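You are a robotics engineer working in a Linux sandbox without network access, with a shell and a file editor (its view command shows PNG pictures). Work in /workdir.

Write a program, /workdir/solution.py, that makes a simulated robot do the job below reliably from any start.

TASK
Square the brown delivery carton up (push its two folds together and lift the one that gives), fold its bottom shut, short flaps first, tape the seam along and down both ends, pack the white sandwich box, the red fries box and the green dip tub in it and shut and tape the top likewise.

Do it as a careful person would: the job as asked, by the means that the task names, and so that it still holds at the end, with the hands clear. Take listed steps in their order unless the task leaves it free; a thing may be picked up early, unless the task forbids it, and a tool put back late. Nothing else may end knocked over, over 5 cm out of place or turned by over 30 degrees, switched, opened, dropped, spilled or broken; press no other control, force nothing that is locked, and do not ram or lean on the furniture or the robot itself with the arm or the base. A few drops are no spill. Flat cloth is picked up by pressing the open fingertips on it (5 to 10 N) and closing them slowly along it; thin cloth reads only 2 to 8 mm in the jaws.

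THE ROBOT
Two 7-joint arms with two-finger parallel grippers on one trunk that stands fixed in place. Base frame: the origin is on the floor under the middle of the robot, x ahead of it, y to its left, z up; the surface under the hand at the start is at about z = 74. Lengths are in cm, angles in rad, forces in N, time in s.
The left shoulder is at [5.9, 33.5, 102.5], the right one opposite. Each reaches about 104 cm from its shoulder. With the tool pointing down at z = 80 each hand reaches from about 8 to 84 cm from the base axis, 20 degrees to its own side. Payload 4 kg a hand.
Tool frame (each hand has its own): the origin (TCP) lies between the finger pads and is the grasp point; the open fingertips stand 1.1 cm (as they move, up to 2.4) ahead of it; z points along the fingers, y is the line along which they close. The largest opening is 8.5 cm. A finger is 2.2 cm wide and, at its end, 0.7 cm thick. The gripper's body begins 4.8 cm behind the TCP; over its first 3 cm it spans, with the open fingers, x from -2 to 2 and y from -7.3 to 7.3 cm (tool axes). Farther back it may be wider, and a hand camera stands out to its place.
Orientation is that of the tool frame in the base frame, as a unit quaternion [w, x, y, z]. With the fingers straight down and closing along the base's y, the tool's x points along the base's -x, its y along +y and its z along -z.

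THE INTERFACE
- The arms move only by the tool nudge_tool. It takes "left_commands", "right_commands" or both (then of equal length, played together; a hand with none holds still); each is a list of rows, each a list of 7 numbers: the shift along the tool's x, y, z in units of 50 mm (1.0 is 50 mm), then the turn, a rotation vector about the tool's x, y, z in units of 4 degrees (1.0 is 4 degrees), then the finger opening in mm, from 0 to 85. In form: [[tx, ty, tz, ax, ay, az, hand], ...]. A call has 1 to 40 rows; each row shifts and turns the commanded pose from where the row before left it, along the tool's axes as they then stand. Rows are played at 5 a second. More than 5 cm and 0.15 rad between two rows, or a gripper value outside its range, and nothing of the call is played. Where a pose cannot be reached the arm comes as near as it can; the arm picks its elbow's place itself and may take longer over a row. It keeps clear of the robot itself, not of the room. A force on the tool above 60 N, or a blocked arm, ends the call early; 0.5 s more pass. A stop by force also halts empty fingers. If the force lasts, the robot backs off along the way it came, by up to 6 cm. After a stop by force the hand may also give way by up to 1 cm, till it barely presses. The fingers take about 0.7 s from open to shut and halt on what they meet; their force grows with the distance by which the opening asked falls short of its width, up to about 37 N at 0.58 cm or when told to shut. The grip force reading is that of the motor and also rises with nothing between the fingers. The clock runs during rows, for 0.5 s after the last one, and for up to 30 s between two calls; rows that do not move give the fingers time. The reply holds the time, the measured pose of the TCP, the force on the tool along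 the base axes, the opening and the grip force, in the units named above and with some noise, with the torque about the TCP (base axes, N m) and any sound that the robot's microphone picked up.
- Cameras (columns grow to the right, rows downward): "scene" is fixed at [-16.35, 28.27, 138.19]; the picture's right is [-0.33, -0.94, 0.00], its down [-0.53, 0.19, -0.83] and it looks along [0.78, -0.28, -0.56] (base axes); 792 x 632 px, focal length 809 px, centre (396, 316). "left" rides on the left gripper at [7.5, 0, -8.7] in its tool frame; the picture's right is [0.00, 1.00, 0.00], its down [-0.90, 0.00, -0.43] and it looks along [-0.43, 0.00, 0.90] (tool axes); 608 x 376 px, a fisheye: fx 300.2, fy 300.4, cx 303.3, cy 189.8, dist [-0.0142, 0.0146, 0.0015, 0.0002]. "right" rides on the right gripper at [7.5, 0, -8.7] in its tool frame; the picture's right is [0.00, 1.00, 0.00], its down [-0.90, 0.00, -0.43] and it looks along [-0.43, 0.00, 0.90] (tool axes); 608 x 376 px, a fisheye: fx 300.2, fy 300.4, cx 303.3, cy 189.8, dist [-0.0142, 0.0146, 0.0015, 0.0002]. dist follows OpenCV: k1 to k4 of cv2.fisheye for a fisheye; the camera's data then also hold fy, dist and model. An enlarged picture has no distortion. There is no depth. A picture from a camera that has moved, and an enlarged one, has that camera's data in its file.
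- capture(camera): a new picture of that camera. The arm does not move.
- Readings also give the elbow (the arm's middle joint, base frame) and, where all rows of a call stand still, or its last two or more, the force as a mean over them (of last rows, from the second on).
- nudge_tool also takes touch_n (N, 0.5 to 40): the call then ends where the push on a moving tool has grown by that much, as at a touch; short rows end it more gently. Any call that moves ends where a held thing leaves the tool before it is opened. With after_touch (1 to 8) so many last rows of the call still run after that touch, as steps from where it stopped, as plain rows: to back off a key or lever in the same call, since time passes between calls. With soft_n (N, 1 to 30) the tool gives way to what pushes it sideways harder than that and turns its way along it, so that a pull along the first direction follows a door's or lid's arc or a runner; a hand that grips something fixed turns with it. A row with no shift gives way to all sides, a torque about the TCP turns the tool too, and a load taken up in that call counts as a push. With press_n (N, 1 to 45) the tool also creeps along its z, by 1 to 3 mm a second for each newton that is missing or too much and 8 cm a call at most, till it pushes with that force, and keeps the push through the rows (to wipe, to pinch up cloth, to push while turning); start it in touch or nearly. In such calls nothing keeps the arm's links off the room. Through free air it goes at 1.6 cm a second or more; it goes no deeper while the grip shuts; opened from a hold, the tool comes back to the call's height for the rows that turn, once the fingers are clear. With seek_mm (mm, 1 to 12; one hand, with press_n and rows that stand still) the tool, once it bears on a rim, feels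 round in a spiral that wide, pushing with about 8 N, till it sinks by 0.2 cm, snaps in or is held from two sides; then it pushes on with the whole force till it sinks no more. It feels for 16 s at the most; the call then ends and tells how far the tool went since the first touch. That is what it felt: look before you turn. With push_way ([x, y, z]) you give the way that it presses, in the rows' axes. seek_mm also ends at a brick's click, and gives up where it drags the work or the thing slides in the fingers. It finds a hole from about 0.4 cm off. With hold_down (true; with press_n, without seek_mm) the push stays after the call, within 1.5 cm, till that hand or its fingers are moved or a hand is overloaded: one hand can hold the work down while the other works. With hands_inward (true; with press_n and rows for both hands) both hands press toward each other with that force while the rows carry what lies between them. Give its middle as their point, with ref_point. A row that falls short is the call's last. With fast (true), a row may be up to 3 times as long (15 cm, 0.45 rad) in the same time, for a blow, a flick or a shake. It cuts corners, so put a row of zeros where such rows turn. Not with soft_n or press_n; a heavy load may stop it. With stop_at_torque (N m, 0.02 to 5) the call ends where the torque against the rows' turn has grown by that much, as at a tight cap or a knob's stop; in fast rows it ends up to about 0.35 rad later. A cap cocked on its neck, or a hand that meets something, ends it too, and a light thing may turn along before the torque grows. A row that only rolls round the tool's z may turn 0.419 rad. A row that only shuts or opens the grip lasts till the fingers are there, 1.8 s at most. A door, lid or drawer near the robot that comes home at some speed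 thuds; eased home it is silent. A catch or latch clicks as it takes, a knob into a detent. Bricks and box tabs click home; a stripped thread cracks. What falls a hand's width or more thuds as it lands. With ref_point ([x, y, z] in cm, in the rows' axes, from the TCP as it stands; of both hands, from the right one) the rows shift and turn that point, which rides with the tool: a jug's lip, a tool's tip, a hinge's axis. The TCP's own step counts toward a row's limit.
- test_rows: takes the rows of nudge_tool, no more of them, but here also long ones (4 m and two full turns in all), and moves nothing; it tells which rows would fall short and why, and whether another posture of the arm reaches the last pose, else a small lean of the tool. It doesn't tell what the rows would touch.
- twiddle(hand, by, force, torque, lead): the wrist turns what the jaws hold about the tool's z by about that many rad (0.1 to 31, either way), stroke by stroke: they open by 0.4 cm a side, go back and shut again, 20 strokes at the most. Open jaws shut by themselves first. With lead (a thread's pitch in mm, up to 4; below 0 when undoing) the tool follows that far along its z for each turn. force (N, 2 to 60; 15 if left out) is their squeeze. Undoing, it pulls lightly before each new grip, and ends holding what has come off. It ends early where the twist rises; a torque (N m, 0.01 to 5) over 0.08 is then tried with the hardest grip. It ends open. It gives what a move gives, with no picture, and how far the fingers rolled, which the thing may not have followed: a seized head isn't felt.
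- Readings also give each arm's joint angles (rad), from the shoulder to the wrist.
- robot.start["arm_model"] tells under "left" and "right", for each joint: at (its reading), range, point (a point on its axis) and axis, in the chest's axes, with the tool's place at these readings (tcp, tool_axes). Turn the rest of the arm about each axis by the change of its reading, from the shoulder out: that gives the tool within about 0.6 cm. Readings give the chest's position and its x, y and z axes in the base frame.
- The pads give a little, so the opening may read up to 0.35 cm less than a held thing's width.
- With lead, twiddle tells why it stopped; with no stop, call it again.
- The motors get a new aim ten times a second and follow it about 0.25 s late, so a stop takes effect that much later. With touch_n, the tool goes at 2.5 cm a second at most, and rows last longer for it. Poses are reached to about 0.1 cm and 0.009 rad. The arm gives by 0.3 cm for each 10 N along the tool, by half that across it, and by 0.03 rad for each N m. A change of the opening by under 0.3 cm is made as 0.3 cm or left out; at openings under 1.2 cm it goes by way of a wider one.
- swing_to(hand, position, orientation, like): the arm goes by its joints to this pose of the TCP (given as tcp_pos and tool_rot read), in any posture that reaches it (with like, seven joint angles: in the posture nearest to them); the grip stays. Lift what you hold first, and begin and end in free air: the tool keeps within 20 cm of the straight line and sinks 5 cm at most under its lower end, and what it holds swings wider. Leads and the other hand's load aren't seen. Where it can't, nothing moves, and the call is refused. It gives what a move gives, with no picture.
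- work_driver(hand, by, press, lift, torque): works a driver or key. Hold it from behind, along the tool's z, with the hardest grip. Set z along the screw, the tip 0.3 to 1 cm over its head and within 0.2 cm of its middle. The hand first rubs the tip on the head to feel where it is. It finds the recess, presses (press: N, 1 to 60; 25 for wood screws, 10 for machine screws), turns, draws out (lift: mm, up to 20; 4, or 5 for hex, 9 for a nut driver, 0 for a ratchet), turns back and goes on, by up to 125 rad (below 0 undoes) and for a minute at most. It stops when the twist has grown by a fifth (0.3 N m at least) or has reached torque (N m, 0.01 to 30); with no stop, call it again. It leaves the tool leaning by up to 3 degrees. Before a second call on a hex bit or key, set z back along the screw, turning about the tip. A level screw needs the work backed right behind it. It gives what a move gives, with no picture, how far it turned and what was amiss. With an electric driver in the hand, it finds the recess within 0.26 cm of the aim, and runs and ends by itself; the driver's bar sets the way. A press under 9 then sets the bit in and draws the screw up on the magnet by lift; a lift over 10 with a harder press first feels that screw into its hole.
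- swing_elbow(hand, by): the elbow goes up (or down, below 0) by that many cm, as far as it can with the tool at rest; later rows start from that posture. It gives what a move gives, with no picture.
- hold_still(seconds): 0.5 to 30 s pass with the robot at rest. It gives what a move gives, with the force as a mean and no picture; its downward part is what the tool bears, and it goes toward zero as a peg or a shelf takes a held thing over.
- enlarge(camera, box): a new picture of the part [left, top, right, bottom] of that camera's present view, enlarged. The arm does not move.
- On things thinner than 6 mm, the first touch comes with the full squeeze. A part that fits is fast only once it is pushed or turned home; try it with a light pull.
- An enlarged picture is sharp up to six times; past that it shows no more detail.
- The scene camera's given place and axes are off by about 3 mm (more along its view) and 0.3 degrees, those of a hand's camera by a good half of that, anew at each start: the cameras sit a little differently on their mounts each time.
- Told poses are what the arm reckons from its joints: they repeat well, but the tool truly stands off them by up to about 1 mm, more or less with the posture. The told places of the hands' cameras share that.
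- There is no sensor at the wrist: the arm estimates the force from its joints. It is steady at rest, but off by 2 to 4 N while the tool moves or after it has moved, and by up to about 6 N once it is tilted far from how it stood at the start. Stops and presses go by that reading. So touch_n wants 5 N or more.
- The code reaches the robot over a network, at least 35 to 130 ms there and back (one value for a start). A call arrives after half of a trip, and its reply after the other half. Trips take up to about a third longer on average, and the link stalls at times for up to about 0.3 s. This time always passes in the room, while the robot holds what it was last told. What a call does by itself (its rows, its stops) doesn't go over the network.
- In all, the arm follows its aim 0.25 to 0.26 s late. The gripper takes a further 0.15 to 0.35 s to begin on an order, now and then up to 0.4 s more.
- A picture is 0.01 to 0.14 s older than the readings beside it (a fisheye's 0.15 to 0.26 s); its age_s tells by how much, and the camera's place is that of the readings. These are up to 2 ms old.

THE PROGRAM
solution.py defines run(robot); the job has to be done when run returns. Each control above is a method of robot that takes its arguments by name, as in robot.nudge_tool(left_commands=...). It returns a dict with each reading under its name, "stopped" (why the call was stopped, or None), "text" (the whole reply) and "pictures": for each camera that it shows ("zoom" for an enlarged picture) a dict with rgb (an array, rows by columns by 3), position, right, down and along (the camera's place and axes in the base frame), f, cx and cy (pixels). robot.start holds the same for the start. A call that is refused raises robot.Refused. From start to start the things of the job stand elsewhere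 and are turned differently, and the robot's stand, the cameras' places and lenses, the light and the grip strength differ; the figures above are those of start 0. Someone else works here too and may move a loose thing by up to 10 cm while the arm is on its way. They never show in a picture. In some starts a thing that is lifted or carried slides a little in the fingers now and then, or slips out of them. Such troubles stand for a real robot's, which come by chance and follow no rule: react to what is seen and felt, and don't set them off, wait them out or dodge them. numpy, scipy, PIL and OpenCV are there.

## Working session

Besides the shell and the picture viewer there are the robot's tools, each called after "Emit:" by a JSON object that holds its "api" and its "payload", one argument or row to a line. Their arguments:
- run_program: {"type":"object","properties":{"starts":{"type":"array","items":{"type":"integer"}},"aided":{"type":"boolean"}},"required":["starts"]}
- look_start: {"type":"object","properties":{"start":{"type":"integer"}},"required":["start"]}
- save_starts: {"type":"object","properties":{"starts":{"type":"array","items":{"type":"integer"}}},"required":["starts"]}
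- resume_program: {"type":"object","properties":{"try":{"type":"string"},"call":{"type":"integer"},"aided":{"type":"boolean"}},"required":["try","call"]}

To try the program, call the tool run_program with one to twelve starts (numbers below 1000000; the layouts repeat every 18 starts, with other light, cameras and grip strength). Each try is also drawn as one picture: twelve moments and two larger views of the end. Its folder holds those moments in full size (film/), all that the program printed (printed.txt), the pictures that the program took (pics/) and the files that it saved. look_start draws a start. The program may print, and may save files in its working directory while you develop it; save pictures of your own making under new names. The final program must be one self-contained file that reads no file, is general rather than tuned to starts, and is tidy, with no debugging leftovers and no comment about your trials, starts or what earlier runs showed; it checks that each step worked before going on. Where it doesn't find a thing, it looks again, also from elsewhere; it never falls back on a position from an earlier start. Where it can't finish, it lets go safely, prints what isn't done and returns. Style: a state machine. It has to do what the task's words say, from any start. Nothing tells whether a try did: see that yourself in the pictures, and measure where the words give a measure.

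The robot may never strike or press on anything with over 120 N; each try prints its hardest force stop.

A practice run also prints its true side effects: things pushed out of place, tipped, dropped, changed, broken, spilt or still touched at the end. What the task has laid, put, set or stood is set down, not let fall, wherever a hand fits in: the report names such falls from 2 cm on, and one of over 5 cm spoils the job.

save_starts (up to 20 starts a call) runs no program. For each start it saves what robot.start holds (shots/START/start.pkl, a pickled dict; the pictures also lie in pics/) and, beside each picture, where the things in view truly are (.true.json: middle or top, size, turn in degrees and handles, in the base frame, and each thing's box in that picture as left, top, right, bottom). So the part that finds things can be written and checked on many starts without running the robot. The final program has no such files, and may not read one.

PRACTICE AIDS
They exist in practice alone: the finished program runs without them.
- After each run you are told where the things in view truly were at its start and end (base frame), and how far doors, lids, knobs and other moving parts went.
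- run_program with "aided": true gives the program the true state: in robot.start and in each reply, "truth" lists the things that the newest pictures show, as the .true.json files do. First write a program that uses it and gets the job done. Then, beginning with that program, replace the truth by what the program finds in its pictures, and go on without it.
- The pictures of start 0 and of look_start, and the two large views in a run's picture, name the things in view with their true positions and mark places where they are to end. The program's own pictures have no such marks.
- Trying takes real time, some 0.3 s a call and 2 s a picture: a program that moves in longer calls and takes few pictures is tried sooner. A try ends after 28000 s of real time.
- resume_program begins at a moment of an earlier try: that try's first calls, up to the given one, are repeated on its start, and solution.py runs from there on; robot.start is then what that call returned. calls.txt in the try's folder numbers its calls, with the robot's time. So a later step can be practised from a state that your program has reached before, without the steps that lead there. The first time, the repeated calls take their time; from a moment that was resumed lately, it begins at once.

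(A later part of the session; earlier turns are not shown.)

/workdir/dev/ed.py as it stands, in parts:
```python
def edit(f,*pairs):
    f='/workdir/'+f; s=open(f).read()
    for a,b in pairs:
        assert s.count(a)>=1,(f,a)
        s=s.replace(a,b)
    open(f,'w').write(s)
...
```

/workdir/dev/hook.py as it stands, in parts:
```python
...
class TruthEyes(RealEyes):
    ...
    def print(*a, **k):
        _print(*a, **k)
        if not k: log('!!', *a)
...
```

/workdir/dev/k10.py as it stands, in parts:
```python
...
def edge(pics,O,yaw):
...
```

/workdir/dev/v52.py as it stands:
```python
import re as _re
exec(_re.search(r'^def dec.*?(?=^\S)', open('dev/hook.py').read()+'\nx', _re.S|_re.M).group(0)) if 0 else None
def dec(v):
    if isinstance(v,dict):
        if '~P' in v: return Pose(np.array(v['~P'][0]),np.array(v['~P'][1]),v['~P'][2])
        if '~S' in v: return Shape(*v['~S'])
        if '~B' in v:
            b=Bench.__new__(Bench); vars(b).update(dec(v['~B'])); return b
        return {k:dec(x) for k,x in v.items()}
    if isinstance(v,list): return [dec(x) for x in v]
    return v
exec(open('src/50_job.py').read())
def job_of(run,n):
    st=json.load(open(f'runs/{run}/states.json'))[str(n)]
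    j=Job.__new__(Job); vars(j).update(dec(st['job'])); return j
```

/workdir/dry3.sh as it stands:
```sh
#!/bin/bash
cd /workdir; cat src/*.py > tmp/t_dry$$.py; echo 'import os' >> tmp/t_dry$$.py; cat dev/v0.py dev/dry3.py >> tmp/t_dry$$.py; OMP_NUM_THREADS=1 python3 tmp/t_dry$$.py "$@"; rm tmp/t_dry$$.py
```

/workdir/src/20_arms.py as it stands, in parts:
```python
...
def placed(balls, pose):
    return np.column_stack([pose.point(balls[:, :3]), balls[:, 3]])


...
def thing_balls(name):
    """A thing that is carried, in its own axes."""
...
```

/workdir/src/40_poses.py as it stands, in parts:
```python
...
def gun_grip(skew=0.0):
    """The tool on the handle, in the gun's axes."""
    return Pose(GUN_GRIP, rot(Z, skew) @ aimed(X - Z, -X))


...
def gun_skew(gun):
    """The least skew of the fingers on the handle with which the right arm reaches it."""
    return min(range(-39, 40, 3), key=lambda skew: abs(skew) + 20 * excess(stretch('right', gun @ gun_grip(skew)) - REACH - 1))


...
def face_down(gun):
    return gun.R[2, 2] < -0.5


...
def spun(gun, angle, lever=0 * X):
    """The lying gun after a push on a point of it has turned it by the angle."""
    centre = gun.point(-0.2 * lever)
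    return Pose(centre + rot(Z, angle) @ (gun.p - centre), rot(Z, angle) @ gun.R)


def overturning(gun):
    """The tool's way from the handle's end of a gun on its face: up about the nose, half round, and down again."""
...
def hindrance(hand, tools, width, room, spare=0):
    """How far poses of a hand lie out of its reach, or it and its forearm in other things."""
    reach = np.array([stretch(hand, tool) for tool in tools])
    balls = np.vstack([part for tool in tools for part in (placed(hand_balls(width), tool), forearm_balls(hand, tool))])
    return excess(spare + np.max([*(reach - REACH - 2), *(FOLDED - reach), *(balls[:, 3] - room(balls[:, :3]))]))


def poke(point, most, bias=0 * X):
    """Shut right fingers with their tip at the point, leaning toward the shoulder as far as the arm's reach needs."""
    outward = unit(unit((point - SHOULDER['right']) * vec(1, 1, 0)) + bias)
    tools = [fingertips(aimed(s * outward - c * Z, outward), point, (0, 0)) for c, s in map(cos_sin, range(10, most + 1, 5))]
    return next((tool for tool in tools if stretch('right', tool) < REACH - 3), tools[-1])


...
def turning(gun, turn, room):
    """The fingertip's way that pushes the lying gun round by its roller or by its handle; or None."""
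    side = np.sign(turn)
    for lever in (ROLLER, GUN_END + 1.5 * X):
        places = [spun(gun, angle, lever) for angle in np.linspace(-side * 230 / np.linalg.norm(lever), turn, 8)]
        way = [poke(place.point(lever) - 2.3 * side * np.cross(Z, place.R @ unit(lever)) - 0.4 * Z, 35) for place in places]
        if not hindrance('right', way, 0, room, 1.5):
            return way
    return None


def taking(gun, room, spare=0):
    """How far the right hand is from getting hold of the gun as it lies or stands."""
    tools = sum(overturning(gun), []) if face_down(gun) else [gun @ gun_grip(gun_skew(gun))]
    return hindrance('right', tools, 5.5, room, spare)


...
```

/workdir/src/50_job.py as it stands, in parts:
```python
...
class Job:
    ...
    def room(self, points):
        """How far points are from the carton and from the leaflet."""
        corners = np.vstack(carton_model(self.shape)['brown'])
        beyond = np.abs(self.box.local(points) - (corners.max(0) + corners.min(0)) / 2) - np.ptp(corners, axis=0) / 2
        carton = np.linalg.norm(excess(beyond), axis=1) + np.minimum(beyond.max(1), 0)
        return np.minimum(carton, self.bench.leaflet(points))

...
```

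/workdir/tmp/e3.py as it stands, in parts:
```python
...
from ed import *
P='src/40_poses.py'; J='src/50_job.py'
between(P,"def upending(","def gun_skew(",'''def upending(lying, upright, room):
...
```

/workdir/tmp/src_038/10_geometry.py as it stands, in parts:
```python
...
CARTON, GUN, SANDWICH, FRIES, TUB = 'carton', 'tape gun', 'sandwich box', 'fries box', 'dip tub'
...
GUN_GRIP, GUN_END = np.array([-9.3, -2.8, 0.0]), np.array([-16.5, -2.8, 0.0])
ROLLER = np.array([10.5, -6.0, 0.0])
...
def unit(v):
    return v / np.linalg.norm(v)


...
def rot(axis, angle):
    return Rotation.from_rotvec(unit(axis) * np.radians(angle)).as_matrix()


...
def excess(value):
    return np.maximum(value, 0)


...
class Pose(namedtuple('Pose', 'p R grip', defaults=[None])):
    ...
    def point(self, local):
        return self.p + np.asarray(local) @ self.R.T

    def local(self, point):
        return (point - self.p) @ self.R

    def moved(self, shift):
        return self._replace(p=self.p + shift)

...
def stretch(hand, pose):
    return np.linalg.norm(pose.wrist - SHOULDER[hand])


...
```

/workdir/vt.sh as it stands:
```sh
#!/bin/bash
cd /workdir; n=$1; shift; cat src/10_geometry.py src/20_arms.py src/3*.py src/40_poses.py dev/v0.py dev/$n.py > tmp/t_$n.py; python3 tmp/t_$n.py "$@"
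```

View /workdir/tmp/m.png

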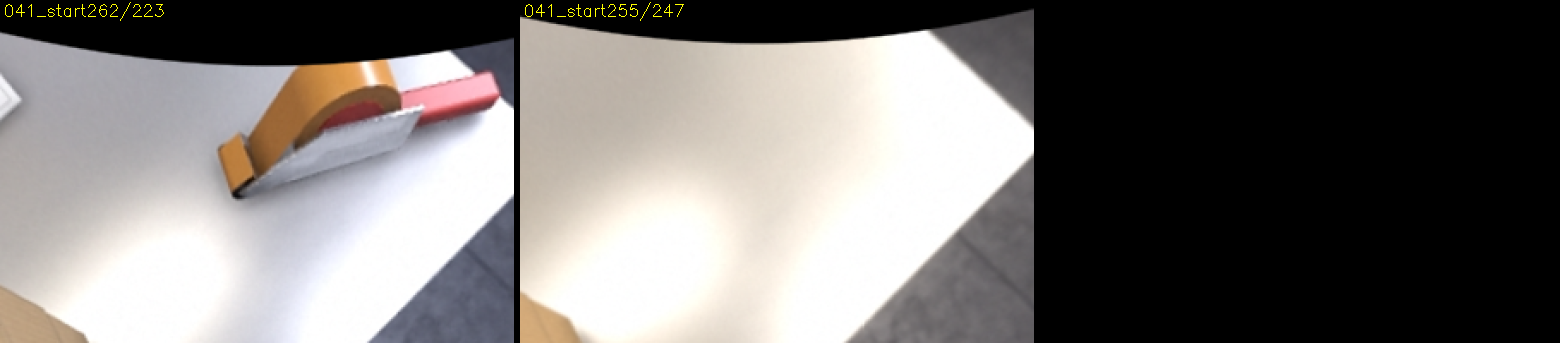

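```bash
cd /workdir && cat > dev/v53.py <<'E'
exec(open('dev/v52.py').read())
j=job_of('041_start258',177); g0=j.gun; room=j.room
for length,angle in ((6,200),(10,180),(10,220),(15,120),(10,140)):
    shift = (length-1) * rot(Z, angle) @ X
    gun=g0.moved(shift); print(length,angle,gun.p,'edge',j.bench.edge.local(gun.p)[1],'take',taking(gun,room))
    for size in (15,30,45,60,75):
        side=-1
        starts, push = np.linspace(0, side * size, 1 + size // 70, endpoint=False, retstep=True)
        swept = np.vstack([placed(thing_balls(GUN), spun(gun, side * angle)) for angle in range(15, size + 1, 15)])
        o=[]
        for lever in (ROLLER, GUN_END + 1.5 * X):
            places = [spun(gun, a, lever) for a in np.linspace(-side * 230 / np.linalg.norm(lever), push, 8)]
            way = [poke(place.point(lever) - 2.3 * side * np.cross(Z, place.R @ unit(lever)) - 0.4 * Z, 35) for place in places]
            o.append((round(hindrance('right', way, 0, room, 1.5),1), round(max(stretch('right',w) for w in way))))
        print('  ',size,round(taking(spun(gun, side * size), room, 4),1), round((room(swept[:, :3]) - swept[:, 3]).min(),1),o)
E
./vt.sh v53
```

```text
6 200 [ 87.05 -39.23  77.  ] edge 14.262764469324441 take 13.137118895458698
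   15 9.8 9.4 [(np.float64(2.4), 67), (np.float64(5.3), 76)]
   30 2.4 9.0 [(np.float64(2.3), 70), (np.float64(5.3), 76)]
   45 2.1 9.0 [(np.float64(2.2), 73), (np.float64(5.3), 76)]
   60 0.7 9.0 [(np.float64(4.3), 75), (np.float64(5.3), 76)]
   75 0.0 9.0 [(np.float64(2.2), 71), (np.float64(5.3), 76)]
10 180 [ 82.75 -37.52  77.  ] edge 12.415909990360499 take 8.515249287125599
   15 5.2 8.0 [(np.float64(4.5), 67), (np.float64(0.8), 71)]
   30 3.1 8.0 [(np.float64(4.5), 67), (np.float64(0.8), 71)]
   45 3.1 8.0 [(np.float64(4.5), 68), (np.float64(0.8), 71)]
   60 0.0 8.0 [(np.float64(4.5), 70), (np.float64(0.8), 71)]
   75 0.0 8.0 [(np.float64(4.5), 67), (np.float64(0.8), 71)]
10 220 [ 84.86 -43.3   77.  ] edge 9.833091136098117 take 12.883745915332497
   15 9.6 13.1 [(np.float64(0.0), 67), (np.float64(3.9), 74)]
   30 2.2 12.7 [(np.float64(0.0), 68), (np.float64(3.9), 74)]
   45 3.1 12.7 [(np.float64(0.0), 71), (np.float64(3.9), 74)]
   60 0.6 12.7 [(np.float64(2.3), 73), (np.float64(3.9), 74)]
   75 0.0 12.7 [(np.float64(0.0), 69), (np.float64(3.9), 74)]
15 120 [ 84.75 -25.39  77.  ] edge 22.378956238855643 take 6.378833103860501
   15 2.9 0.9 [(np.float64(8.7), 67), (np.float64(1.8), 72)]
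   30 2.8 0.9 [(np.float64(8.3), 69), (np.float64(1.8), 72)]
   45 1.5 0.9 [(np.float64(8.3), 72), (np.float64(1.8), 72)]
   60 0.0 0.9 [(np.float64(8.2), 73), (np.float64(1.8), 72)]
   75 0.9 0.9 [(np.float64(8.2), 71), (np.float64(1.8), 72)]
10 140 [ 84.86 -31.73  77.  ] edge 17.986597159357274 take 8.350065082047848
   15 4.9 5.5 [(np.float64(8.5), 67), (np.float64(2.2), 73)]
   30 2.8 5.5 [(np.float64(8.5), 68), (np.float64(2.2), 73)]
   45 2.6 5.5 [(np.float64(8.5), 71), (np.float64(2.2), 73)]
   60 0.0 5.5 [(np.float64(8.5), 73), (np.float64(2.2), 73)]
   75 0.0 5.5 [(np.float64(8.5), 70), (np.float64(2.2), 73)]
```

```bash
cd /workdir && python3 - <<'E'
import sys; sys.path.insert(0,'dev')
from ed import *
edit('src/40_poses.py',
("        if not hindrance('right', way, 0, room, 1.5):","        if not hindrance('right', way, 0, room, 0.5):"),
('''    tools = sum(overturning(gun), []) if face_down(gun) else [gun @ gun_grip(gun_skew(gun))]
    return hindrance('right', tools, 5.5, room, spare)''',
'''    if face_down(gun):
        return hindrance('right', sum(overturning(gun), []), 5.5, room, spare)
    skew = gun_skew(gun)
    return hindrance('right', [gun @ gun_grip(skew)], 5.5, room, spare) + excess(-30 - skew)     # a finger would meet the roll'''))
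E
(./dry3.sh gun 5 14 > tmp/d1.txt 2>&1 &) ; ./dry3.sh gun 6 14 > tmp/d2.txt 2>&1; sleep 20; cat tmp/d1.txt tmp/d2.txt | cut -c1-200; ./build.sh log
```

```text
12 tape [40.  5.] yaw   38 r 74: fetch_gun [1s] 
14 tape [ 31. -10.] yaw   45 r 61: fetch_gun [1s] 
 4 tape [44. 10.] yaw  152 r 87: slide_gun[29.  9.] push_gun(-45) fetch_gun [8s] 
17 tape [35. 13.] yaw   52 r 85: fetch_gun [1s] 
17 tape [27. 19.] yaw  134 r 87: slide_gun[25. 18.] fetch_gun [2s] 
 3 tape [30.  4.] yaw  172 r 74: slide_gun[31.  6.] slide_gun[28.  6.] push_gun(-60) fetch_gun [4s] 
 0 tape [28. -1.] yaw  112 r 69: fetch_gun [1s] 
 3 tape [31. -1.] yaw  -89 r 71: slide_gun[35.  8.] push_gun(60) push_gun(60) push_gun(30) fetch_gun [5s] 
 3 tape [22.  6.] yaw   75 r 73: fetch_gun [1s] 
15 tape [23. -2.] yaw   63 r 68: fetch_gun [1s] 
13 tape [25.  1.] yaw   57 r 69: fetch_gun [1s] 
 0 tape [35.  3.] yaw  -98 r 76: slide_gun[38.  8.] push_gun(50) push_gun(52) push_gun(45) fetch_gun [4s] 
17 tape [48. 28.] yaw  -56 r105: slide_gun !! the tape gun lies where no hand gets at it [4s] 
 0 tape [22.  4.] yaw   83 r 71: fetch_gun [1s] 
 8 tape [43. 11.] yaw  -71 r 87: push_gun(60) push_gun(60) fetch_gun [3s] 
 9 tape [ 31. -14.] yaw -160 r 58: push_gun(-38) fetch_gun [2s] 
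 3 tape [19. 17.] yaw   -0 r 82: slide_gun !! the tape gun lies where no hand gets at it [4s] 
 2 tape [31.  6.] yaw   45 r 79: push_gun(15) fetch_gun [2s] 
12 tape [40. -2.] yaw -147 r 69: push_gun(-52) push_gun(-60) fetch_gun [3s] 
 9 tape [27.  8.] yaw  -26 r 73: slide_gun[39.  0.] push_gun(60) fetch_gun [3s] 
12 tape [ 28. -13.] yaw  -76 r 53: push_gun(-50) push_gun(-45) push_gun(-45) fetch_gun [4s] 
13 tape [31. 15.] yaw  112 r 84: fetch_gun [1s] 
17 tape [23.  5.] yaw  -44 r 73: slide_gun[33.  6.] push_gun(52) push_gun(45) fetch_gun [5s] 
11 tape [24. 18.] yaw -174 r 85: slide_gun[28.  3.] slide_gun[29.  6.] slide_gun[26.  7.] push_gun(-38) fetch_gun [9s] 
 3 tape [30. 11.] yaw  -40 r 81: slide_gun[34.  6.] push_gun(52) push_gun(45) fetch_gun [6s] 
 1 tape [30. -8.] yaw -153 r 61: push_gun(-38) push_gun(-45) fetch_gun [2s] 
14 tape [33.  0.] yaw  -33 r 69: push_gun(38) push_gun(45) fetch_gun [2s] 
14 tape [30.  6.] yaw   26 r 73: slide_gun[29.  0.] push_gun(30) fetch_gun [3s] 
2251 lines
```

Emit:
{"api": "run_program", "payload": {
  "starts": [252,257,263,270,271,272,273,274,275,276,277,278],
  "aided": true
}}

```text
start 252: the program ran to its end; ended at 885 s after 420 calls; force stops 0; side effects: none; picture: runs/042_start252/film.png
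truly, at the start (base frame, cm): brown delivery carton middle [59.9, -4.4, 74.2], turned -61.0 degrees; white sandwich box middle [51.8, 20.3, 77.3], turned -159.0 degrees; brown delivery carton inside top [56.0, -6.5, 82.8], turned -61.0 degrees; red fries box middle [48.7, 29.2, 77.2], turned -164.0 degrees; green dip tub middle [45.8, 37.7, 77.1], turned -161.0 degrees; brown delivery carton left bottom flap middle [50.3, -5.7, 74.9], turned to 0.0 degrees (shut 90.0, open 0.0); brown delivery carton front bottom flap middle [51.7, -8.9, 74.2], turned to 0.0 degrees (shut 90.0, open 0.0); brown delivery carton left wall middle [58.2, -1.3, 74.9], turned to 2.0 degrees (shut 90.0, open 0.0); black order board middle [48.9, 28.8, 74.6], turned -161.0 degrees; brown delivery carton back bottom flap middle [60.0, -23.8, 75.2], turned to 0.0 degrees (shut 90.0, open 0.0); brown delivery carton back wall middle [68.2, -19.2, 75.2], turned to 178.0 degrees (shut 90.0, open 0.0); brown delivery carton left top flap middle [66.0, 3.1, 74.9], turned to 0.0 degrees (shut 90.0, open 0.0); brown delivery carton front top flap middle [68.1, 0.2, 74.2], turned to 0.0 degrees (shut 90.0, open 0.0); brown delivery carton right bottom flap middle [62.0, -26.6, 74.5], turned to -0.0 degrees (shut 90.0, open 0.0); brown delivery carton right wall middle [69.9, -22.3, 74.5], turned to 2.0 degrees (shut 90.0, open 0.0); brown delivery carton back top flap middle [76.4, -14.6, 75.2], turned to 0.0 degrees (shut 90.0, open 0.0)
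truly, at the end (base frame, cm): brown delivery carton middle [72.5, -9.4, 79.2], turned -68.0 degrees; black order board middle [48.9, 28.8, 74.6], turned -161.0 degrees; roller grill leaflet middle [41.3, 85.1, 87.3], turned -45.0 degrees
truly, parts that move: brown delivery carton left bottom flap turns from 90 (shut) to 0 (open) degrees: 0 at the start, 0 to 129.9 on the way, 89.7 at the end; brown delivery carton front bottom flap turns from 90 (shut) to 0 (open) degrees: 0 at the start, -0.2 to 90.3 on the way, 90 at the end; brown delivery carton left wall turns from 90 (shut) to 0 (open) degrees: 2 at the start, 2 to 135 on the way, 89.9 at the end; brown delivery carton back bottom flap turns from 90 (shut) to 0 (open) degrees: 0 at the start, -0.2 to 90.3 on the way, 90 at the end; brown delivery carton back wall turns from 90 (shut) to 0 (open) degrees: 178 at the start, 45 to 178 on the way, 90.1 at the end; brown delivery carton left top flap turns from 90 (shut) to 0 (open) degrees: 0 at the start, 0 to 117.5 on the way, 90 at the end; brown delivery carton front top flap turns from 90 (shut) to 0 (open) degrees: 0 at the start, -0.5 to 90.3 on the way, 90.3 at the end; brown delivery carton right bottom flap turns from 90 (shut) to 0 (open) degrees: -0 at the start, -0 to 126.9 on the way, 89.7 at the end
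The carton is packed and taped.

start 257: the program ran to its end; ended at 493 s after 231 calls; force stops 5, the hardest at 71 N; side effects: none; picture: runs/042_start257/film.png
truly, at the start (base frame, cm): brown delivery carton middle [60.3, -16.5, 74.2], turned -33.0 degrees; white sandwich box middle [47.6, 7.3, 77.3], turned -112.0 degrees; brown delivery carton inside top [57.9, -20.3, 82.8], turned -33.0 degrees; red fries box middle [38.9, 11.1, 77.2], turned -117.0 degrees; green dip tub middle [30.7, 14.7, 77.1], turned -114.0 degrees; black order board middle [39.4, 10.9, 74.6], turned -114.0 degrees; brown delivery carton left top flap middle [62.3, -7.1, 74.9], turned to 0.0 degrees (shut 90.0, open 0.0); brown delivery carton left bottom flap middle [52.5, -22.2, 74.9], turned to 0.0 degrees (shut 90.0, open 0.0); brown delivery carton front top flap middle [65.4, -8.6, 74.2], turned to 0.0 degrees (shut 90.0, open 0.0); brown delivery carton front bottom flap middle [55.3, -24.4, 74.2], turned to 0.0 degrees (shut 90.0, open 0.0); brown delivery carton left wall middle [57.4, -14.6, 74.9], turned to 2.0 degrees (shut 90.0, open 0.0); brown delivery carton back bottom flap middle [69.5, -33.6, 75.2], turned to 0.0 degrees (shut 90.0, open 0.0); brown delivery carton right bottom flap middle [72.7, -35.2, 74.5], turned to -0.0 degrees (shut 90.0, open 0.0); brown delivery carton back wall middle [74.6, -25.7, 75.2], turned to 178.0 degrees (shut 90.0, open 0.0); carton leaflet middle [93.1, 7.0, 87.3], turned -37.0 degrees; brown delivery carton right wall middle [77.6, -27.6, 74.5], turned to 2.0 degrees (shut 90.0, open 0.0)
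truly, at the end (base frame, cm): brown delivery carton middle [70.8, -16.2, 79.2], turned -64.0 degrees; white sandwich box middle [46.7, 8.0, 77.3], turned -119.0 degrees; red fries box middle [38.9, 11.1, 77.2], turned -117.0 degrees; green dip tub middle [30.7, 14.7, 77.1], turned -114.0 degrees; black order board middle [39.4, 10.9, 74.6], turned -114.0 degrees; brown delivery carton left top flap middle [57.7, -9.0, 88.2], turned to 0.6 degrees (shut 90.0, open 0.0); brown delivery carton left wall middle [57.6, -9.0, 79.2], turned to 89.8 degrees (shut 90.0, open 0.0); brown delivery carton back top flap middle [55.2, -23.7, 88.6], turned to 1.2 degrees (shut 90.0, open 0.0)
truly, parts that move: brown delivery carton left top flap turns from 90 (shut) to 0 (open) degrees: 0 at the start, 0 to 0.7 on the way, 0.6 at the end; brown delivery carton left bottom flap turns from 90 (shut) to 0 (open) degrees: 0 at the start, 0 to 131.5 on the way, 89.9 at the end; brown delivery carton front top flap turns from 90 (shut) to 0 (open) degrees: 0 at the start, -0.2 to 1.1 on the way, 0 at the end; brown delivery carton front bottom flap turns from 90 (shut) to 0 (open) degrees: 0 at the start, 0 to 90.3 on the way, 90.1 at the end; brown delivery carton left wall turns from 90 (shut) to 0 (open) degrees: 2 at the start, 2 to 135 on the way, 89.8 at the end; brown delivery carton back bottom flap turns from 90 (shut) to 0 (open) degrees: 0 at the start, 0 to 90.3 on the way, 90.1 at the end; brown delivery carton right bottom flap turns from 90 (shut) to 0 (open) degrees: -0 at the start, -0 to 125.4 on the way, 89.9 at the end; brown delivery carton back wall turns from 90 (shut) to 0 (open) degrees: 178 at the start, 45 to 178 on the way, 90.2 at the end
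put_in: the left arm does not get there
put_in: the left arm does not get there
put_in: the left arm does not get there
put_in: the left arm does not get there
put_in: the left arm does not get there
Not done: packing it, taping its top

start 263: the program ran to its end; ended at 917 s after 425 calls; force stops 2, the hardest at 64 N; side effects: none; picture: runs/042_start263/film.png
truly, at the start (base frame, cm): brown delivery carton middle [64.5, -12.7, 74.2], turned -57.0 degrees; white sandwich box middle [45.7, 17.7, 77.3], turned 111.0 degrees; brown delivery carton inside top [60.7, -15.2, 82.8], turned -57.0 degrees; red fries box middle [54.7, 20.8, 77.2], turned 106.0 degrees; green dip tub middle [63.2, 23.7, 77.1], turned 109.0 degrees; brown delivery carton left bottom flap middle [55.0, -14.7, 74.9], turned to 0.0 degrees (shut 90.0, open 0.0); brown delivery carton front bottom flap middle [56.6, -17.9, 74.2], turned to 0.0 degrees (shut 90.0, open 0.0); black order board middle [54.2, 20.6, 74.6], turned 109.0 degrees; brown delivery carton left wall middle [62.5, -9.8, 74.9], turned to 2.0 degrees (shut 90.0, open 0.0); brown delivery carton back bottom flap middle [66.0, -32.1, 75.2], turned to 0.0 degrees (shut 90.0, open 0.0); brown delivery carton right bottom flap middle [68.2, -34.8, 74.5], turned to -0.0 degrees (shut 90.0, open 0.0); brown delivery carton back wall middle [73.8, -26.9, 75.2], turned to 178.0 degrees (shut 90.0, open 0.0); brown delivery carton left top flap middle [70.0, -4.9, 74.9], turned to 0.0 degrees (shut 90.0, open 0.0); brown delivery carton front top flap middle [72.3, -7.6, 74.2], turned to 0.0 degrees (shut 90.0, open 0.0); brown delivery carton right wall middle [75.7, -29.9, 74.5], turned to 2.0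 degrees (shut 90.0, open 0.0); brown delivery carton back top flap middle [81.6, -21.8, 75.2], turned to 0.0 degrees (shut 90.0, open 0.0)
truly, at the end (base frame, cm): brown delivery carton middle [74.5, -11.2, 79.2], turned -65.0 degrees; roller grill leaflet middle [44.8, 81.6, 87.3], turned -45.0 degrees
truly, parts that move: brown delivery carton left bottom flap turns from 90 (shut) to 0 (open) degrees: 0 at the start, 0 to 130 on the way, 89.7 at the end; brown delivery carton front bottom flap turns from 90 (shut) to 0 (open) degrees: 0 at the start, -0.3 to 90.3 on the way, 90 at the end; brown delivery carton left wall turns from 90 (shut) to 0 (open) degrees: 2 at the start, 2 to 135 on the way, 89.8 at the end; brown delivery carton back bottom flap turns from 90 (shut) to 0 (open) degrees: 0 at the start, -0.2 to 90.3 on the way, 90 at the end; brown delivery carton right bottom flap turns from 90 (shut) to 0 (open) degrees: -0 at the start, -0 to 126.5 on the way, 89.7 at the end; brown delivery carton back wall turns from 90 (shut) to 0 (open) degrees: 178 at the start, 45 to 178 on the way, 90.2 at the end; brown delivery carton left top flap turns from 90 (shut) to 0 (open) degrees: 0 at the start, 0 to 117.7 on the way, 90 at the end; brown delivery carton front top flap turns from 90 (shut) to 0 (open) degrees: 0 at the start, -1.2 to 90.3 on the way, 90.3 at the end
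put_in: the left arm does not get there
put_in: the left arm does not get there
The carton is packed and taped.

start 270: the program ran to its end; ended at 882 s after 414 calls; force stops 0; side effects: none; picture: runs/042_start270/film.png
truly, at the start (base frame, cm): brown delivery carton middle [59.9, -4.4, 74.2], turned -61.0 degrees; white sandwich box middle [51.8, 20.3, 77.3], turned -159.0 degrees; brown delivery carton inside top [56.0, -6.5, 82.8], turned -61.0 degrees; red fries box middle [48.7, 29.2, 77.2], turned -164.0 degrees; green dip tub middle [45.8, 37.7, 77.1], turned -161.0 degrees; brown delivery carton left bottom flap middle [50.3, -5.7, 74.9], turned to 0.0 degrees (shut 90.0, open 0.0); brown delivery carton front bottom flap middle [51.7, -8.9, 74.2], turned to 0.0 degrees (shut 90.0, open 0.0); black order board middle [48.9, 28.8, 74.6], turned -161.0 degrees; brown delivery carton left wall middle [58.2, -1.3, 74.9], turned to 2.0 degrees (shut 90.0, open 0.0); brown delivery carton back bottom flap middle [60.0, -23.8, 75.2], turned to 0.0 degrees (shut 90.0, open 0.0); brown delivery carton right bottom flap middle [62.0, -26.6, 74.5], turned to -0.0 degrees (shut 90.0, open 0.0); brown delivery carton back wall middle [68.2, -19.2, 75.2], turned to 178.0 degrees (shut 90.0, open 0.0); brown delivery carton left top flap middle [66.0, 3.1, 74.9], turned to 0.0 degrees (shut 90.0, open 0.0); brown delivery carton front top flap middle [68.1, 0.2, 74.2], turned to 0.0 degrees (shut 90.0, open 0.0); brown delivery carton right wall middle [69.9, -22.3, 74.5], turned to 2.0 degrees (shut 90.0, open 0.0); brown delivery carton back top flap middle [76.4, -14.6, 75.2], turned to 0.0 degrees (shut 90.0, open 0.0)
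truly, at the end (base frame, cm): brown delivery carton middle [72.8, -7.8, 79.2], turned -67.0 degrees; tower sandwich leaflet middle [41.3, 85.1, 118.3], turned -45.0 degrees; black order board middle [48.9, 28.8, 74.6], turned -161.0 degrees; roller grill leaflet middle [41.3, 85.1, 87.3], turned -45.0 degrees
truly, parts that move: brown delivery carton left bottom flap turns from 90 (shut) to 0 (open) degrees: 0 at the start, 0 to 129.1 on the way, 89.7 at the end; brown delivery carton front bottom flap turns from 90 (shut) to 0 (open) degrees: 0 at the start, 0 to 90.3 on the way, 90 at the end; brown delivery carton left wall turns from 90 (shut) to 0 (open) degrees: 2 at the start, 2 to 135 on the way, 89.7 at the end; brown delivery carton back bottom flap turns from 90 (shut) to 0 (open) degrees: 0 at the start, -0.7 to 90.3 on the way, 90 at the end; brown delivery carton right bottom flap turns from 90 (shut) to 0 (open) degrees: -0 at the start, -0 to 128.6 on the way, 89.7 at the end; brown delivery carton back wall turns from 90 (shut) to 0 (open) degrees: 178 at the start, 45 to 178 on the way, 90.3 at the end; brown delivery carton left top flap turns from 90 (shut) to 0 (open) degrees: 0 at the start, 0 to 117.9 on the way, 90 at the end; brown delivery carton front top flap turns from 90 (shut) to 0 (open) degrees: 0 at the start, 0 to 90.3 on the way, 90.3 at the end
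The carton is packed and taped.

start 271: the program ran to its end; ended at 995 s after 472 calls; force stops 0; side effects: none; picture: runs/042_start271/film.png
truly, at the start (base frame, cm): brown delivery carton middle [62.9, -20.1, 74.2], turned -99.0 degrees; white sandwich box middle [80.8, 1.9, 77.3], turned 180.0 degrees; brown delivery carton inside top [58.5, -19.4, 82.8], turned -99.0 degrees; red fries box middle [81.2, 11.3, 77.2], turned 175.0 degrees; green dip tub middle [81.6, 20.3, 77.1], turned 178.0 degrees; brown delivery carton back bottom flap middle [50.9, -35.4, 75.2], turned to 0.0 degrees (shut 90.0, open 0.0); brown delivery carton back wall middle [60.2, -36.9, 75.2], turned to 178.0 degrees (shut 90.0, open 0.0); brown delivery carton right bottom flap middle [50.8, -38.9, 74.5], turned to -0.0 degrees (shut 90.0, open 0.0); brown delivery carton right wall middle [59.7, -40.4, 74.5], turned to 2.0 degrees (shut 90.0, open 0.0); brown delivery carton front bottom flap middle [53.6, -18.6, 74.2], turned to 0.0 degrees (shut 90.0, open 0.0); brown delivery carton back top flap middle [69.5, -38.4, 75.2], turned to 0.0 degrees (shut 90.0, open 0.0); brown delivery carton left bottom flap middle [54.6, -15.2, 74.9], turned to 0.0 degrees (shut 90.0, open 0.0); brown delivery carton right top flap middle [68.5, -41.8, 74.5], turned to -0.0 degrees (shut 90.0, open 0.0); brown delivery carton left wall middle [63.4, -16.6, 74.9], turned to 2.0 degrees (shut 90.0, open 0.0); brown delivery carton front top flap middle [72.2, -21.6, 74.2], turned to 0.0 degrees (shut 90.0, open 0.0); brown delivery carton left top flap middle [72.3, -18.1, 74.9], turned to 0.0 degrees (shut 90.0, open 0.0)
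truly, at the end (base frame, cm): brown delivery carton middle [70.5, -19.9, 79.2], turned -68.0 degrees; brown delivery carton back top flap middle [58.5, -24.8, 84.3], turned to 90.0 degrees (shut 90.0, open 0.0); brown delivery carton back wall middle [54.5, -26.5, 79.2], turned to 90.2 degrees (shut 90.0, open 0.0)
truly, parts that move: brown delivery carton back bottom flap turns from 90 (shut) to 0 (open) degrees: 0 at the start, 0 to 90.3 on the way, 90 at the end; brown delivery carton back wall turns from 90 (shut) to 0 (open) degrees: 178 at the start, 45 to 178 on the way, 90.2 at the end; brown delivery carton right bottom flap turns from 90 (shut) to 0 (open) degrees: -0 at the start, -0 to 129.3 on the way, 89.7 at the end; brown delivery carton right wall turns from 90 (shut) to 0 (open) degrees: 2 at the start, 2 to 93.3 on the way, 89.8 at the end; brown delivery carton front bottom flap turns from 90 (shut) to 0 (open) degrees: 0 at the start, 0 to 90.3 on the way, 90 at the end; brown delivery carton back top flap turns from 90 (shut) to 0 (open) degrees: 0 at the start, -0.4 to 90.3 on the way, 90 at the end; brown delivery carton left bottom flap turns from 90 (shut) to 0 (open) degrees: 0 at the start, 0 to 127.9 on the way, 89.7 at the end; brown delivery carton right top flap turns from 90 (shut) to 0 (open) degrees: -0 at the start, -0 to 116.6 on the way, 90 at the end
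The carton is packed and taped.

start 272: the program ran to its end; ended at 266 s after 117 calls; force stops 0; side effects: none; picture: runs/042_start272/film.png
truly, at the start (base frame, cm): brown delivery carton middle [62.6, -1.9, 74.2], turned -48.0 degrees; white sandwich box middle [60.5, 31.4, 77.3], turned -74.0 degrees; brown delivery carton inside top [59.3, -4.9, 82.8], turned -48.0 degrees; red fries box middle [51.3, 29.0, 77.2], turned -79.0 degrees; green dip tub middle [42.6, 26.7, 77.1], turned -76.0 degrees; black order board middle [51.8, 29.1, 74.6], turned -76.0 degrees; brown delivery carton left bottom flap middle [53.5, -5.2, 74.9], turned to 0.0 degrees (shut 90.0, open 0.0); brown delivery carton front bottom flap middle [55.6, -8.1, 74.2], turned to 0.0 degrees (shut 90.0, open 0.0); brown delivery carton left wall middle [60.3, 0.7, 74.9], turned to 2.0 degrees (shut 90.0, open 0.0); brown delivery carton left top flap middle [67.0, 6.7, 74.9], turned to 0.0 degrees (shut 90.0, open 0.0); brown delivery carton back bottom flap middle [66.8, -20.8, 75.2], turned to 0.0 degrees (shut 90.0, open 0.0); brown delivery carton front top flap middle [69.6, 4.3, 74.2], turned to 0.0 degrees (shut 90.0, open 0.0); brown delivery carton back wall middle [73.9, -14.6, 75.2], turned to 178.0 degrees (shut 90.0, open 0.0)
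truly, at the end (base frame, cm): brown delivery carton middle [67.3, 10.2, 87.6], turned -67.0 degrees; white sandwich box middle [60.5, 31.4, 77.3], turned -74.0 degrees; brown delivery carton inside top [75.2, 13.6, 92.1], turned -67.0 degrees; red fries box middle [51.3, 29.0, 77.2], turned -79.0 degrees; green dip tub middle [42.6, 26.7, 77.1], turned -76.0 degrees; brown delivery carton right bottom flap middle [78.5, 6.3, 92.9], turned to 81.8 degrees (shut 90.0, open 0.0); brown delivery carton right wall middle [80.1, 2.4, 87.6], turned to 89.2 degrees (shut 90.0, open 0.0); brown delivery carton front bottom flap middle [68.8, 10.9, 96.7], turned to 22.5 degrees (shut 90.0, open 0.0); brown delivery carton back bottom flap middle [83.3, 16.9, 97.0], turned to 0.0 degrees (shut 90.0, open 0.0); brown delivery carton right top flap middle [80.1, 2.3, 78.7], turned to -0.0 degrees (shut 90.0, open 0.0); brown delivery carton back wall middle [83.3, 16.9, 87.6], turned to 90.8 degrees (shut 90.0, open 0.0); brown delivery carton left bottom flap middle [72.1, 20.8, 92.7], turned to 85.3 degrees (shut 90.0, open 0.0); brown delivery carton front top flap middle [67.3, 10.2, 78.3], turned to 0.5 degrees (shut 90.0, open 0.0); carton leaflet middle [104.8, 8.4, 87.3], turned -47.0 degrees; brown delivery carton left wall middle [70.5, 24.7, 87.6], turned to 89.2 degrees (shut 90.0, open 0.0); brown delivery carton left top flap middle [70.5, 24.6, 78.7], turned to 1.4 degrees (shut 90.0, open 0.0)
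truly, parts that move: brown delivery carton left bottom flap turns from 90 (shut) to 0 (open) degrees: 0 at the start, 0 to 130.5 on the way, 85.3 at the end; brown delivery carton front bottom flap turns from 90 (shut) to 0 (open) degrees: 0 at the start, 0 to 44.2 on the way, 22.5 at the end; brown delivery carton left wall turns from 90 (shut) to 0 (open) degrees: 2 at the start, 2 to 135 on the way, 89.2 at the end; brown delivery carton left top flap turns from 90 (shut) to 0 (open) degrees: 0 at the start, 0 to 2 on the way, 1.4 at the end; brown delivery carton back bottom flap turns from 90 (shut) to 0 (open) degrees: 0 at the start, 0 to 0 on the way, 0 at the end; brown delivery carton front top flap turns from 90 (shut) to 0 (open) degrees: 0 at the start, 0 to 1 on the way, 0.5 at the end; brown delivery carton back wall turns from 90 (shut) to 0 (open) degrees: 178 at the start, 45 to 178 on the way, 90.8 at the end; brown delivery carton back top flap turns from 90 (shut) to 0 (open) degrees: 0 at the start, -0.2 to 7.8 on the way, 1 at the end
fold_long: the right arm does not get there
back_off: the right arm does not get there
fold_long: the left arm does not get there
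fold_long: the left arm does not get there
fold_long: an arm was stopped: stopped in row 3 (left hand): the arm was blocked (hand on something outside); the commanded pose is now the measured one
fold_long: the left arm does not get there
Not done: taping its bottom, packing it, taping its top

start 273: the program ran to its end; ended at 1097 s after 512 calls; force stops 2, the hardest at 64 N; side effects: none; picture: runs/042_start273/film.png
truly, at the start (base frame, cm): brown delivery carton middle [60.7, 1.3, 74.2], turned -44.0 degrees; white sandwich box middle [46.4, 18.7, 77.3], turned -130.0 degrees; brown delivery carton inside top [57.6, -1.9, 82.8], turned -44.0 degrees; red fries box middle [39.4, 25.1, 77.2], turned -135.0 degrees; green dip tub middle [32.7, 31.1, 77.1], turned -132.0 degrees; brown delivery carton left bottom flap middle [51.9, -2.7, 74.9], turned to 0.0 degrees (shut 90.0, open 0.0); brown delivery carton front bottom flap middle [54.2, -5.4, 74.2], turned to 0.0 degrees (shut 90.0, open 0.0); black order board middle [39.7, 24.7, 74.6], turned -132.0 degrees; brown delivery carton left wall middle [58.2, 3.8, 74.9], turned to 2.0 degrees (shut 90.0, open 0.0); brown delivery carton back bottom flap middle [66.3, -17.3, 75.2], turned to 0.0 degrees (shut 90.0, open 0.0); brown delivery carton back wall middle [72.9, -10.6, 75.2], turned to 178.0 degrees (shut 90.0, open 0.0); brown delivery carton left top flap middle [64.5, 10.2, 74.9], turned to 0.0 degrees (shut 90.0, open 0.0); brown delivery carton front top flap middle [67.3, 8.0, 74.2], turned to 0.0 degrees (shut 90.0, open 0.0); brown delivery carton back top flap middle [79.4, -3.9, 75.2], turned to 0.0 degrees (shut 90.0, open 0.0)
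truly, at the end (base frame, cm): brown delivery carton middle [74.3, -12.1, 79.2], turned -61.0 degrees; black order board middle [39.7, 24.7, 74.6], turned -132.0 degrees
truly, parts that move: brown delivery carton left bottom flap turns from 90 (shut) to 0 (open) degrees: 0 at the start, 0 to 129.8 on the way, 89.7 at the end; brown delivery carton front bottom flap turns from 90 (shut) to 0 (open) degrees: 0 at the start, 0 to 90.3 on the way, 90 at the end; brown delivery carton left wall turns from 90 (shut) to 0 (open) degrees: 2 at the start, 2 to 135 on the way, 89.8 at the end; brown delivery carton back bottom flap turns from 90 (shut) to 0 (open) degrees: 0 at the start, -0.1 to 90.3 on the way, 90 at the end; brown delivery carton back wall turns from 90 (shut) to 0 (open) degrees: 178 at the start, 45 to 178 on the way, 90.2 at the end; brown delivery carton left top flap turns from 90 (shut) to 0 (open) degrees: 0 at the start, 0 to 117.6 on the way, 90 at the end; brown delivery carton front top flap turns from 90 (shut) to 0 (open) degrees: 0 at the start, -1.2 to 90.3 on the way, 90.3 at the end; brown delivery carton back top flap turns from 90 (shut) to 0 (open) degrees: 0 at the start, -0.2 to 90.3 on the way, 90 at the end
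survey: it found no way there; nothing moved
make_room: it found no way there; nothing moved
square: it found no way there; nothing moved
put_in: the left arm does not get there
put_in: an arm was stopped: stopped in row 1 (left hand): the force on the tool passed its limit at 60 N (the readings are from after the stop); the commanded pose is now the measured one
put_in: the fingers do not get down beside the sandwich box
The carton is packed and taped.

start 274: the program ran to its end; ended at 928 s after 428 calls; force stops 1, the hardest at 60 N; side effects: none; picture: runs/042_start274/film.png
truly, at the start (base frame, cm): brown delivery carton middle [60.8, -13.4, 74.2], turned -45.0 degrees; white sandwich box middle [53.7, 12.1, 77.3], turned -58.0 degrees; brown delivery carton inside top [57.7, -16.6, 82.8], turned -45.0 degrees; red fries box middle [45.5, 7.3, 77.2], turned -63.0 degrees; green dip tub middle [37.7, 2.8, 77.1], turned -60.0 degrees; brown delivery carton left bottom flap middle [52.0, -17.3, 74.9], turned to 0.0 degrees (shut 90.0, open 0.0); brown delivery carton front bottom flap middle [54.2, -20.1, 74.2], turned to 0.0 degrees (shut 90.0, open 0.0); black order board middle [45.9, 7.6, 74.6], turned -60.0 degrees; brown delivery carton left wall middle [58.3, -11.0, 74.9], turned to 2.0 degrees (shut 90.0, open 0.0); brown delivery carton back bottom flap middle [66.2, -32.1, 75.2], turned to 0.0 degrees (shut 90.0, open 0.0); brown delivery carton back wall middle [72.8, -25.5, 75.2], turned to 178.0 degrees (shut 90.0, open 0.0); brown delivery carton right bottom flap middle [68.9, -34.3, 74.5], turned to -0.0 degrees (shut 90.0, open 0.0); brown delivery carton left top flap middle [64.7, -4.6, 74.9], turned to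 0.0 degrees (shut 90.0, open 0.0); brown delivery carton front top flap middle [67.4, -6.8, 74.2], turned to 0.0 degrees (shut 90.0, open 0.0); brown delivery carton right wall middle [75.3, -28.0, 74.5], turned to 2.0 degrees (shut 90.0, open 0.0); brown delivery carton back top flap middle [79.5, -18.8, 75.2], turned to 0.0 degrees (shut 90.0, open 0.0)
truly, at the end (base frame, cm): brown delivery carton middle [71.4, -16.3, 79.2], turned -64.0 degrees; roller grill leaflet middle [41.3, 78.0, 87.3], turned -45.0 degrees
truly, parts that move: brown delivery carton left bottom flap turns from 90 (shut) to 0 (open) degrees: 0 at the start, 0 to 128.6 on the way, 89.7 at the end; brown delivery carton front bottom flap turns from 90 (shut) to 0 (open) degrees: 0 at the start, -0.2 to 90.3 on the way, 90 at the end; brown delivery carton left wall turns from 90 (shut) to 0 (open) degrees: 2 at the start, 2 to 135 on the way, 89.8 at the end; brown delivery carton back bottom flap turns from 90 (shut) to 0 (open) degrees: 0 at the start, 0 to 90.3 on the way, 90 at the end; brown delivery carton back wall turns from 90 (shut) to 0 (open) degrees: 178 at the start, 45 to 178 on the way, 90.2 at the end; brown delivery carton right bottom flap turns from 90 (shut) to 0 (open) degrees: -0 at the start, -0 to 127.8 on the way, 89.7 at the end; brown delivery carton left top flap turns from 90 (shut) to 0 (open) degrees: 0 at the start, 0 to 117.3 on the way, 90 at the end; brown delivery carton front top flap turns from 90 (shut) to 0 (open) degrees: 0 at the start, 0 to 90.3 on the way, 90.3 at the end
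put_in: the left arm does not get there
put_in: the left arm does not get there
The carton is packed and taped.

start 275: the program ran to its end; ended at 968 s after 454 calls; force stops 0; side effects: none; picture: runs/042_start275/film.png
truly, at the start (base frame, cm): brown delivery carton middle [60.3, -16.5, 74.2], turned -33.0 degrees; white sandwich box middle [47.6, 7.3, 77.3], turned -112.0 degrees; brown delivery carton inside top [57.9, -20.3, 82.8], turned -33.0 degrees; red fries box middle [38.9, 11.1, 77.2], turned -117.0 degrees; green dip tub middle [30.7, 14.7, 77.1], turned -114.0 degrees; black order board middle [39.4, 10.9, 74.6], turned -114.0 degrees; brown delivery carton left top flap middle [62.3, -7.1, 74.9], turned to 0.0 degrees (shut 90.0, open 0.0); brown delivery carton front top flap middle [65.4, -8.6, 74.2], turned to 0.0 degrees (shut 90.0, open 0.0); brown delivery carton left wall middle [57.4, -14.6, 74.9], turned to 2.0 degrees (shut 90.0, open 0.0); brown delivery carton left bottom flap middle [52.5, -22.2, 74.9], turned to 0.0 degrees (shut 90.0, open 0.0); brown delivery carton front bottom flap middle [55.3, -24.4, 74.2], turned to 0.0 degrees (shut 90.0, open 0.0); carton leaflet middle [93.1, 7.0, 87.3], turned -37.0 degrees; brown delivery carton back top flap middle [79.7, -17.8, 75.2], turned to 0.0 degrees (shut 90.0, open 0.0)
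truly, at the end (base frame, cm): brown delivery carton middle [72.2, -16.0, 79.2], turned -64.0 degrees; roller grill leaflet middle [41.3, 78.0, 87.3], turned -45.0 degrees
truly, parts that move: brown delivery carton left top flap turns from 90 (shut) to 0 (open) degrees: 0 at the start, 0 to 117.5 on the way, 90 at the end; brown delivery carton front top flap turns from 90 (shut) to 0 (open) degrees: 0 at the start, -0.1 to 90.3 on the way, 90.3 at the end; brown delivery carton left wall turns from 90 (shut) to 0 (open) degrees: 2 at the start, 2 to 135 on the way, 89.9 at the end; brown delivery carton left bottom flap turns from 90 (shut) to 0 (open) degrees: 0 at the start, 0 to 130.4 on the way, 89.7 at the end; brown delivery carton front bottom flap turns from 90 (shut) to 0 (open) degrees: 0 at the start, 0 to 90.3 on the way, 90 at the end; brown delivery carton back top flap turns from 90 (shut) to 0 (open) degrees: 0 at the start, -0.2 to 90.3 on the way, 90 at the end; brown delivery carton right wall turns from 90 (shut) to 0 (open) degrees: 2 at the start, 2 to 129.5 on the way, 89.9 at the end; brown delivery carton right bottom flap turns from 90 (shut) to 0 (open) degrees: -0 at the start, -0 to 129 on the way, 89.7 at the end
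put_in: the fingers missed the dip tub
return_gun: the tape gun slipped out of the fingers
The carton is packed and taped.

start 276: the program ran to its end; ended at 935 s after 442 calls; force stops 0; side effects: none; picture: runs/042_start276/film.png
truly, at the start (base frame, cm): brown delivery carton middle [63.8, -10.7, 74.2], turned -53.0 degrees; white sandwich box middle [59.2, 18.8, 77.3], turned -51.0 degrees; brown delivery carton inside top [60.3, -13.4, 82.8], turned -53.0 degrees; red fries box middle [51.7, 13.0, 77.2], turned -56.0 degrees; green dip tub middle [44.5, 7.6, 77.1], turned -53.0 degrees; black order board middle [52.1, 13.4, 74.6], turned -53.0 degrees; brown delivery carton front bottom flap middle [56.3, -16.3, 74.2], turned to 0.0 degrees (shut 90.0, open 0.0); brown delivery carton left bottom flap middle [54.5, -13.2, 74.9], turned to 0.0 degrees (shut 90.0, open 0.0); brown delivery carton back bottom flap middle [66.4, -29.9, 75.2], turned to 0.0 degrees (shut 90.0, open 0.0); brown delivery carton left wall middle [61.8, -7.9, 74.9], turned to 2.0 degrees (shut 90.0, open 0.0); brown delivery carton back wall middle [73.9, -24.4, 75.2], turned to 178.0 degrees (shut 90.0, open 0.0); brown delivery carton left top flap middle [69.0, -2.5, 74.9], turned to 0.0 degrees (shut 90.0, open 0.0); brown delivery carton front top flap middle [71.4, -5.1, 74.2], turned to 0.0 degrees (shut 90.0, open 0.0)
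truly, at the end (base frame, cm): brown delivery carton middle [74.7, -14.6, 79.2], turned -61.0 degrees
truly, parts that move: brown delivery carton front bottom flap turns from 90 (shut) to 0 (open) degrees: 0 at the start, -0.2 to 90.3 on the way, 90 at the end; brown delivery carton left bottom flap turns from 90 (shut) to 0 (open) degrees: 0 at the start, 0 to 127.7 on the way, 89.7 at the end; brown delivery carton back bottom flap turns from 90 (shut) to 0 (open) degrees: 0 at the start, -0.1 to 90.3 on the way, 90 at the end; brown delivery carton left wall turns from 90 (shut) to 0 (open) degrees: 2 at the start, 2 to 135 on the way, 89.7 at the end; brown delivery carton back wall turns from 90 (shut) to 0 (open) degrees: 178 at the start, 45 to 178 on the way, 90.3 at the end; brown delivery carton left top flap turns from 90 (shut) to 0 (open) degrees: 0 at the start, 0 to 117.4 on the way, 90 at the end; brown delivery carton front top flap turns from 90 (shut) to 0 (open) degrees: 0 at the start, -0.8 to 90.3 on the way, 90.3 at the end; brown delivery carton back top flap turns from 90 (shut) to 0 (open) degrees: 0 at the start, -0.7 to 90.3 on the way, 90 at the end
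The carton is packed and taped.

start 277: the program ran to its end; ended at 1038 s after 473 calls; force stops 0; side effects: none; picture: runs/042_start277/film.png
truly, at the start (base frame, cm): brown delivery carton middle [60.8, -15.5, 74.2], turned -100.0 degrees; white sandwich box middle [87.9, 13.3, 77.3], turned -89.0 degrees; brown delivery carton inside top [56.4, -14.8, 82.8], turned -100.0 degrees; red fries box middle [78.4, 13.5, 77.2], turned -94.0 degrees; green dip tub middle [69.4, 13.7, 77.1], turned -91.0 degrees; brown delivery carton back wall middle [57.8, -32.3, 75.2], turned to 178.0 degrees (shut 90.0, open 0.0); brown delivery carton back bottom flap middle [48.6, -30.6, 75.2], turned to 0.0 degrees (shut 90.0, open 0.0); brown delivery carton back top flap middle [67.1, -33.9, 75.2], turned to 0.0 degrees (shut 90.0, open 0.0); brown delivery carton front bottom flap middle [51.5, -13.9, 74.2], turned to 0.0 degrees (shut 90.0, open 0.0); brown delivery carton left wall middle [61.4, -12.1, 74.9], turned to 2.0 degrees (shut 90.0, open 0.0); brown delivery carton left bottom flap middle [52.5, -10.5, 74.9], turned to 0.0 degrees (shut 90.0, open 0.0); brown delivery carton front top flap middle [70.0, -17.2, 74.2], turned to 0.0 degrees (shut 90.0, open 0.0); brown delivery carton left top flap middle [70.3, -13.6, 74.9], turned to 0.0 degrees (shut 90.0, open 0.0); red tape gun middle [66.6, -64.2, 76.9], turned -13.0 degrees
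truly, at the end (base frame, cm): brown delivery carton middle [69.2, -20.8, 79.2], turned -66.0 degrees; brown delivery carton back top flap middle [57.2, -26.0, 84.3], turned to 90.0 degrees (shut 90.0, open 0.0); brown delivery carton back wall middle [53.3, -27.7, 79.2], turned to 90.1 degrees (shut 90.0, open 0.0); brown delivery carton right top flap middle [64.4, -31.5, 83.9], turned to 90.0 degrees (shut 90.0, open 0.0)
truly, parts that move: brown delivery carton back wall turns from 90 (shut) to 0 (open) degrees: 178 at the start, 45 to 178 on the way, 90.1 at the end; brown delivery carton back bottom flap turns from 90 (shut) to 0 (open) degrees: 0 at the start, -0.1 to 90.3 on the way, 90 at the end; brown delivery carton back top flap turns from 90 (shut) to 0 (open) degrees: 0 at the start, 0 to 90.3 on the way, 90 at the end; brown delivery carton front bottom flap turns from 90 (shut) to 0 (open) degrees: 0 at the start, -0.2 to 90.3 on the way, 90 at the end; brown delivery carton left wall turns from 90 (shut) to 0 (open) degrees: 2 at the start, 2 to 135 on the way, 89.9 at the end; brown delivery carton left bottom flap turns from 90 (shut) to 0 (open) degrees: 0 at the start, 0 to 128.3 on the way, 89.7 at the end; brown delivery carton front top flap turns from 90 (shut) to 0 (open) degrees: 0 at the start, -0.5 to 90.3 on the way, 90.3 at the end; brown delivery carton left top flap turns from 90 (shut) to 0 (open) degrees: 0 at the start, -0.2 to 116.4 on the way, 90 at the end
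pass_on: the fries box slipped out of the fingers
The carton is packed and taped.

start 278: the program ran to its end; ended at 516 s after 231 calls; force stops 6, the hardest at 72 N; side effects: none; picture: runs/042_start278/film.png
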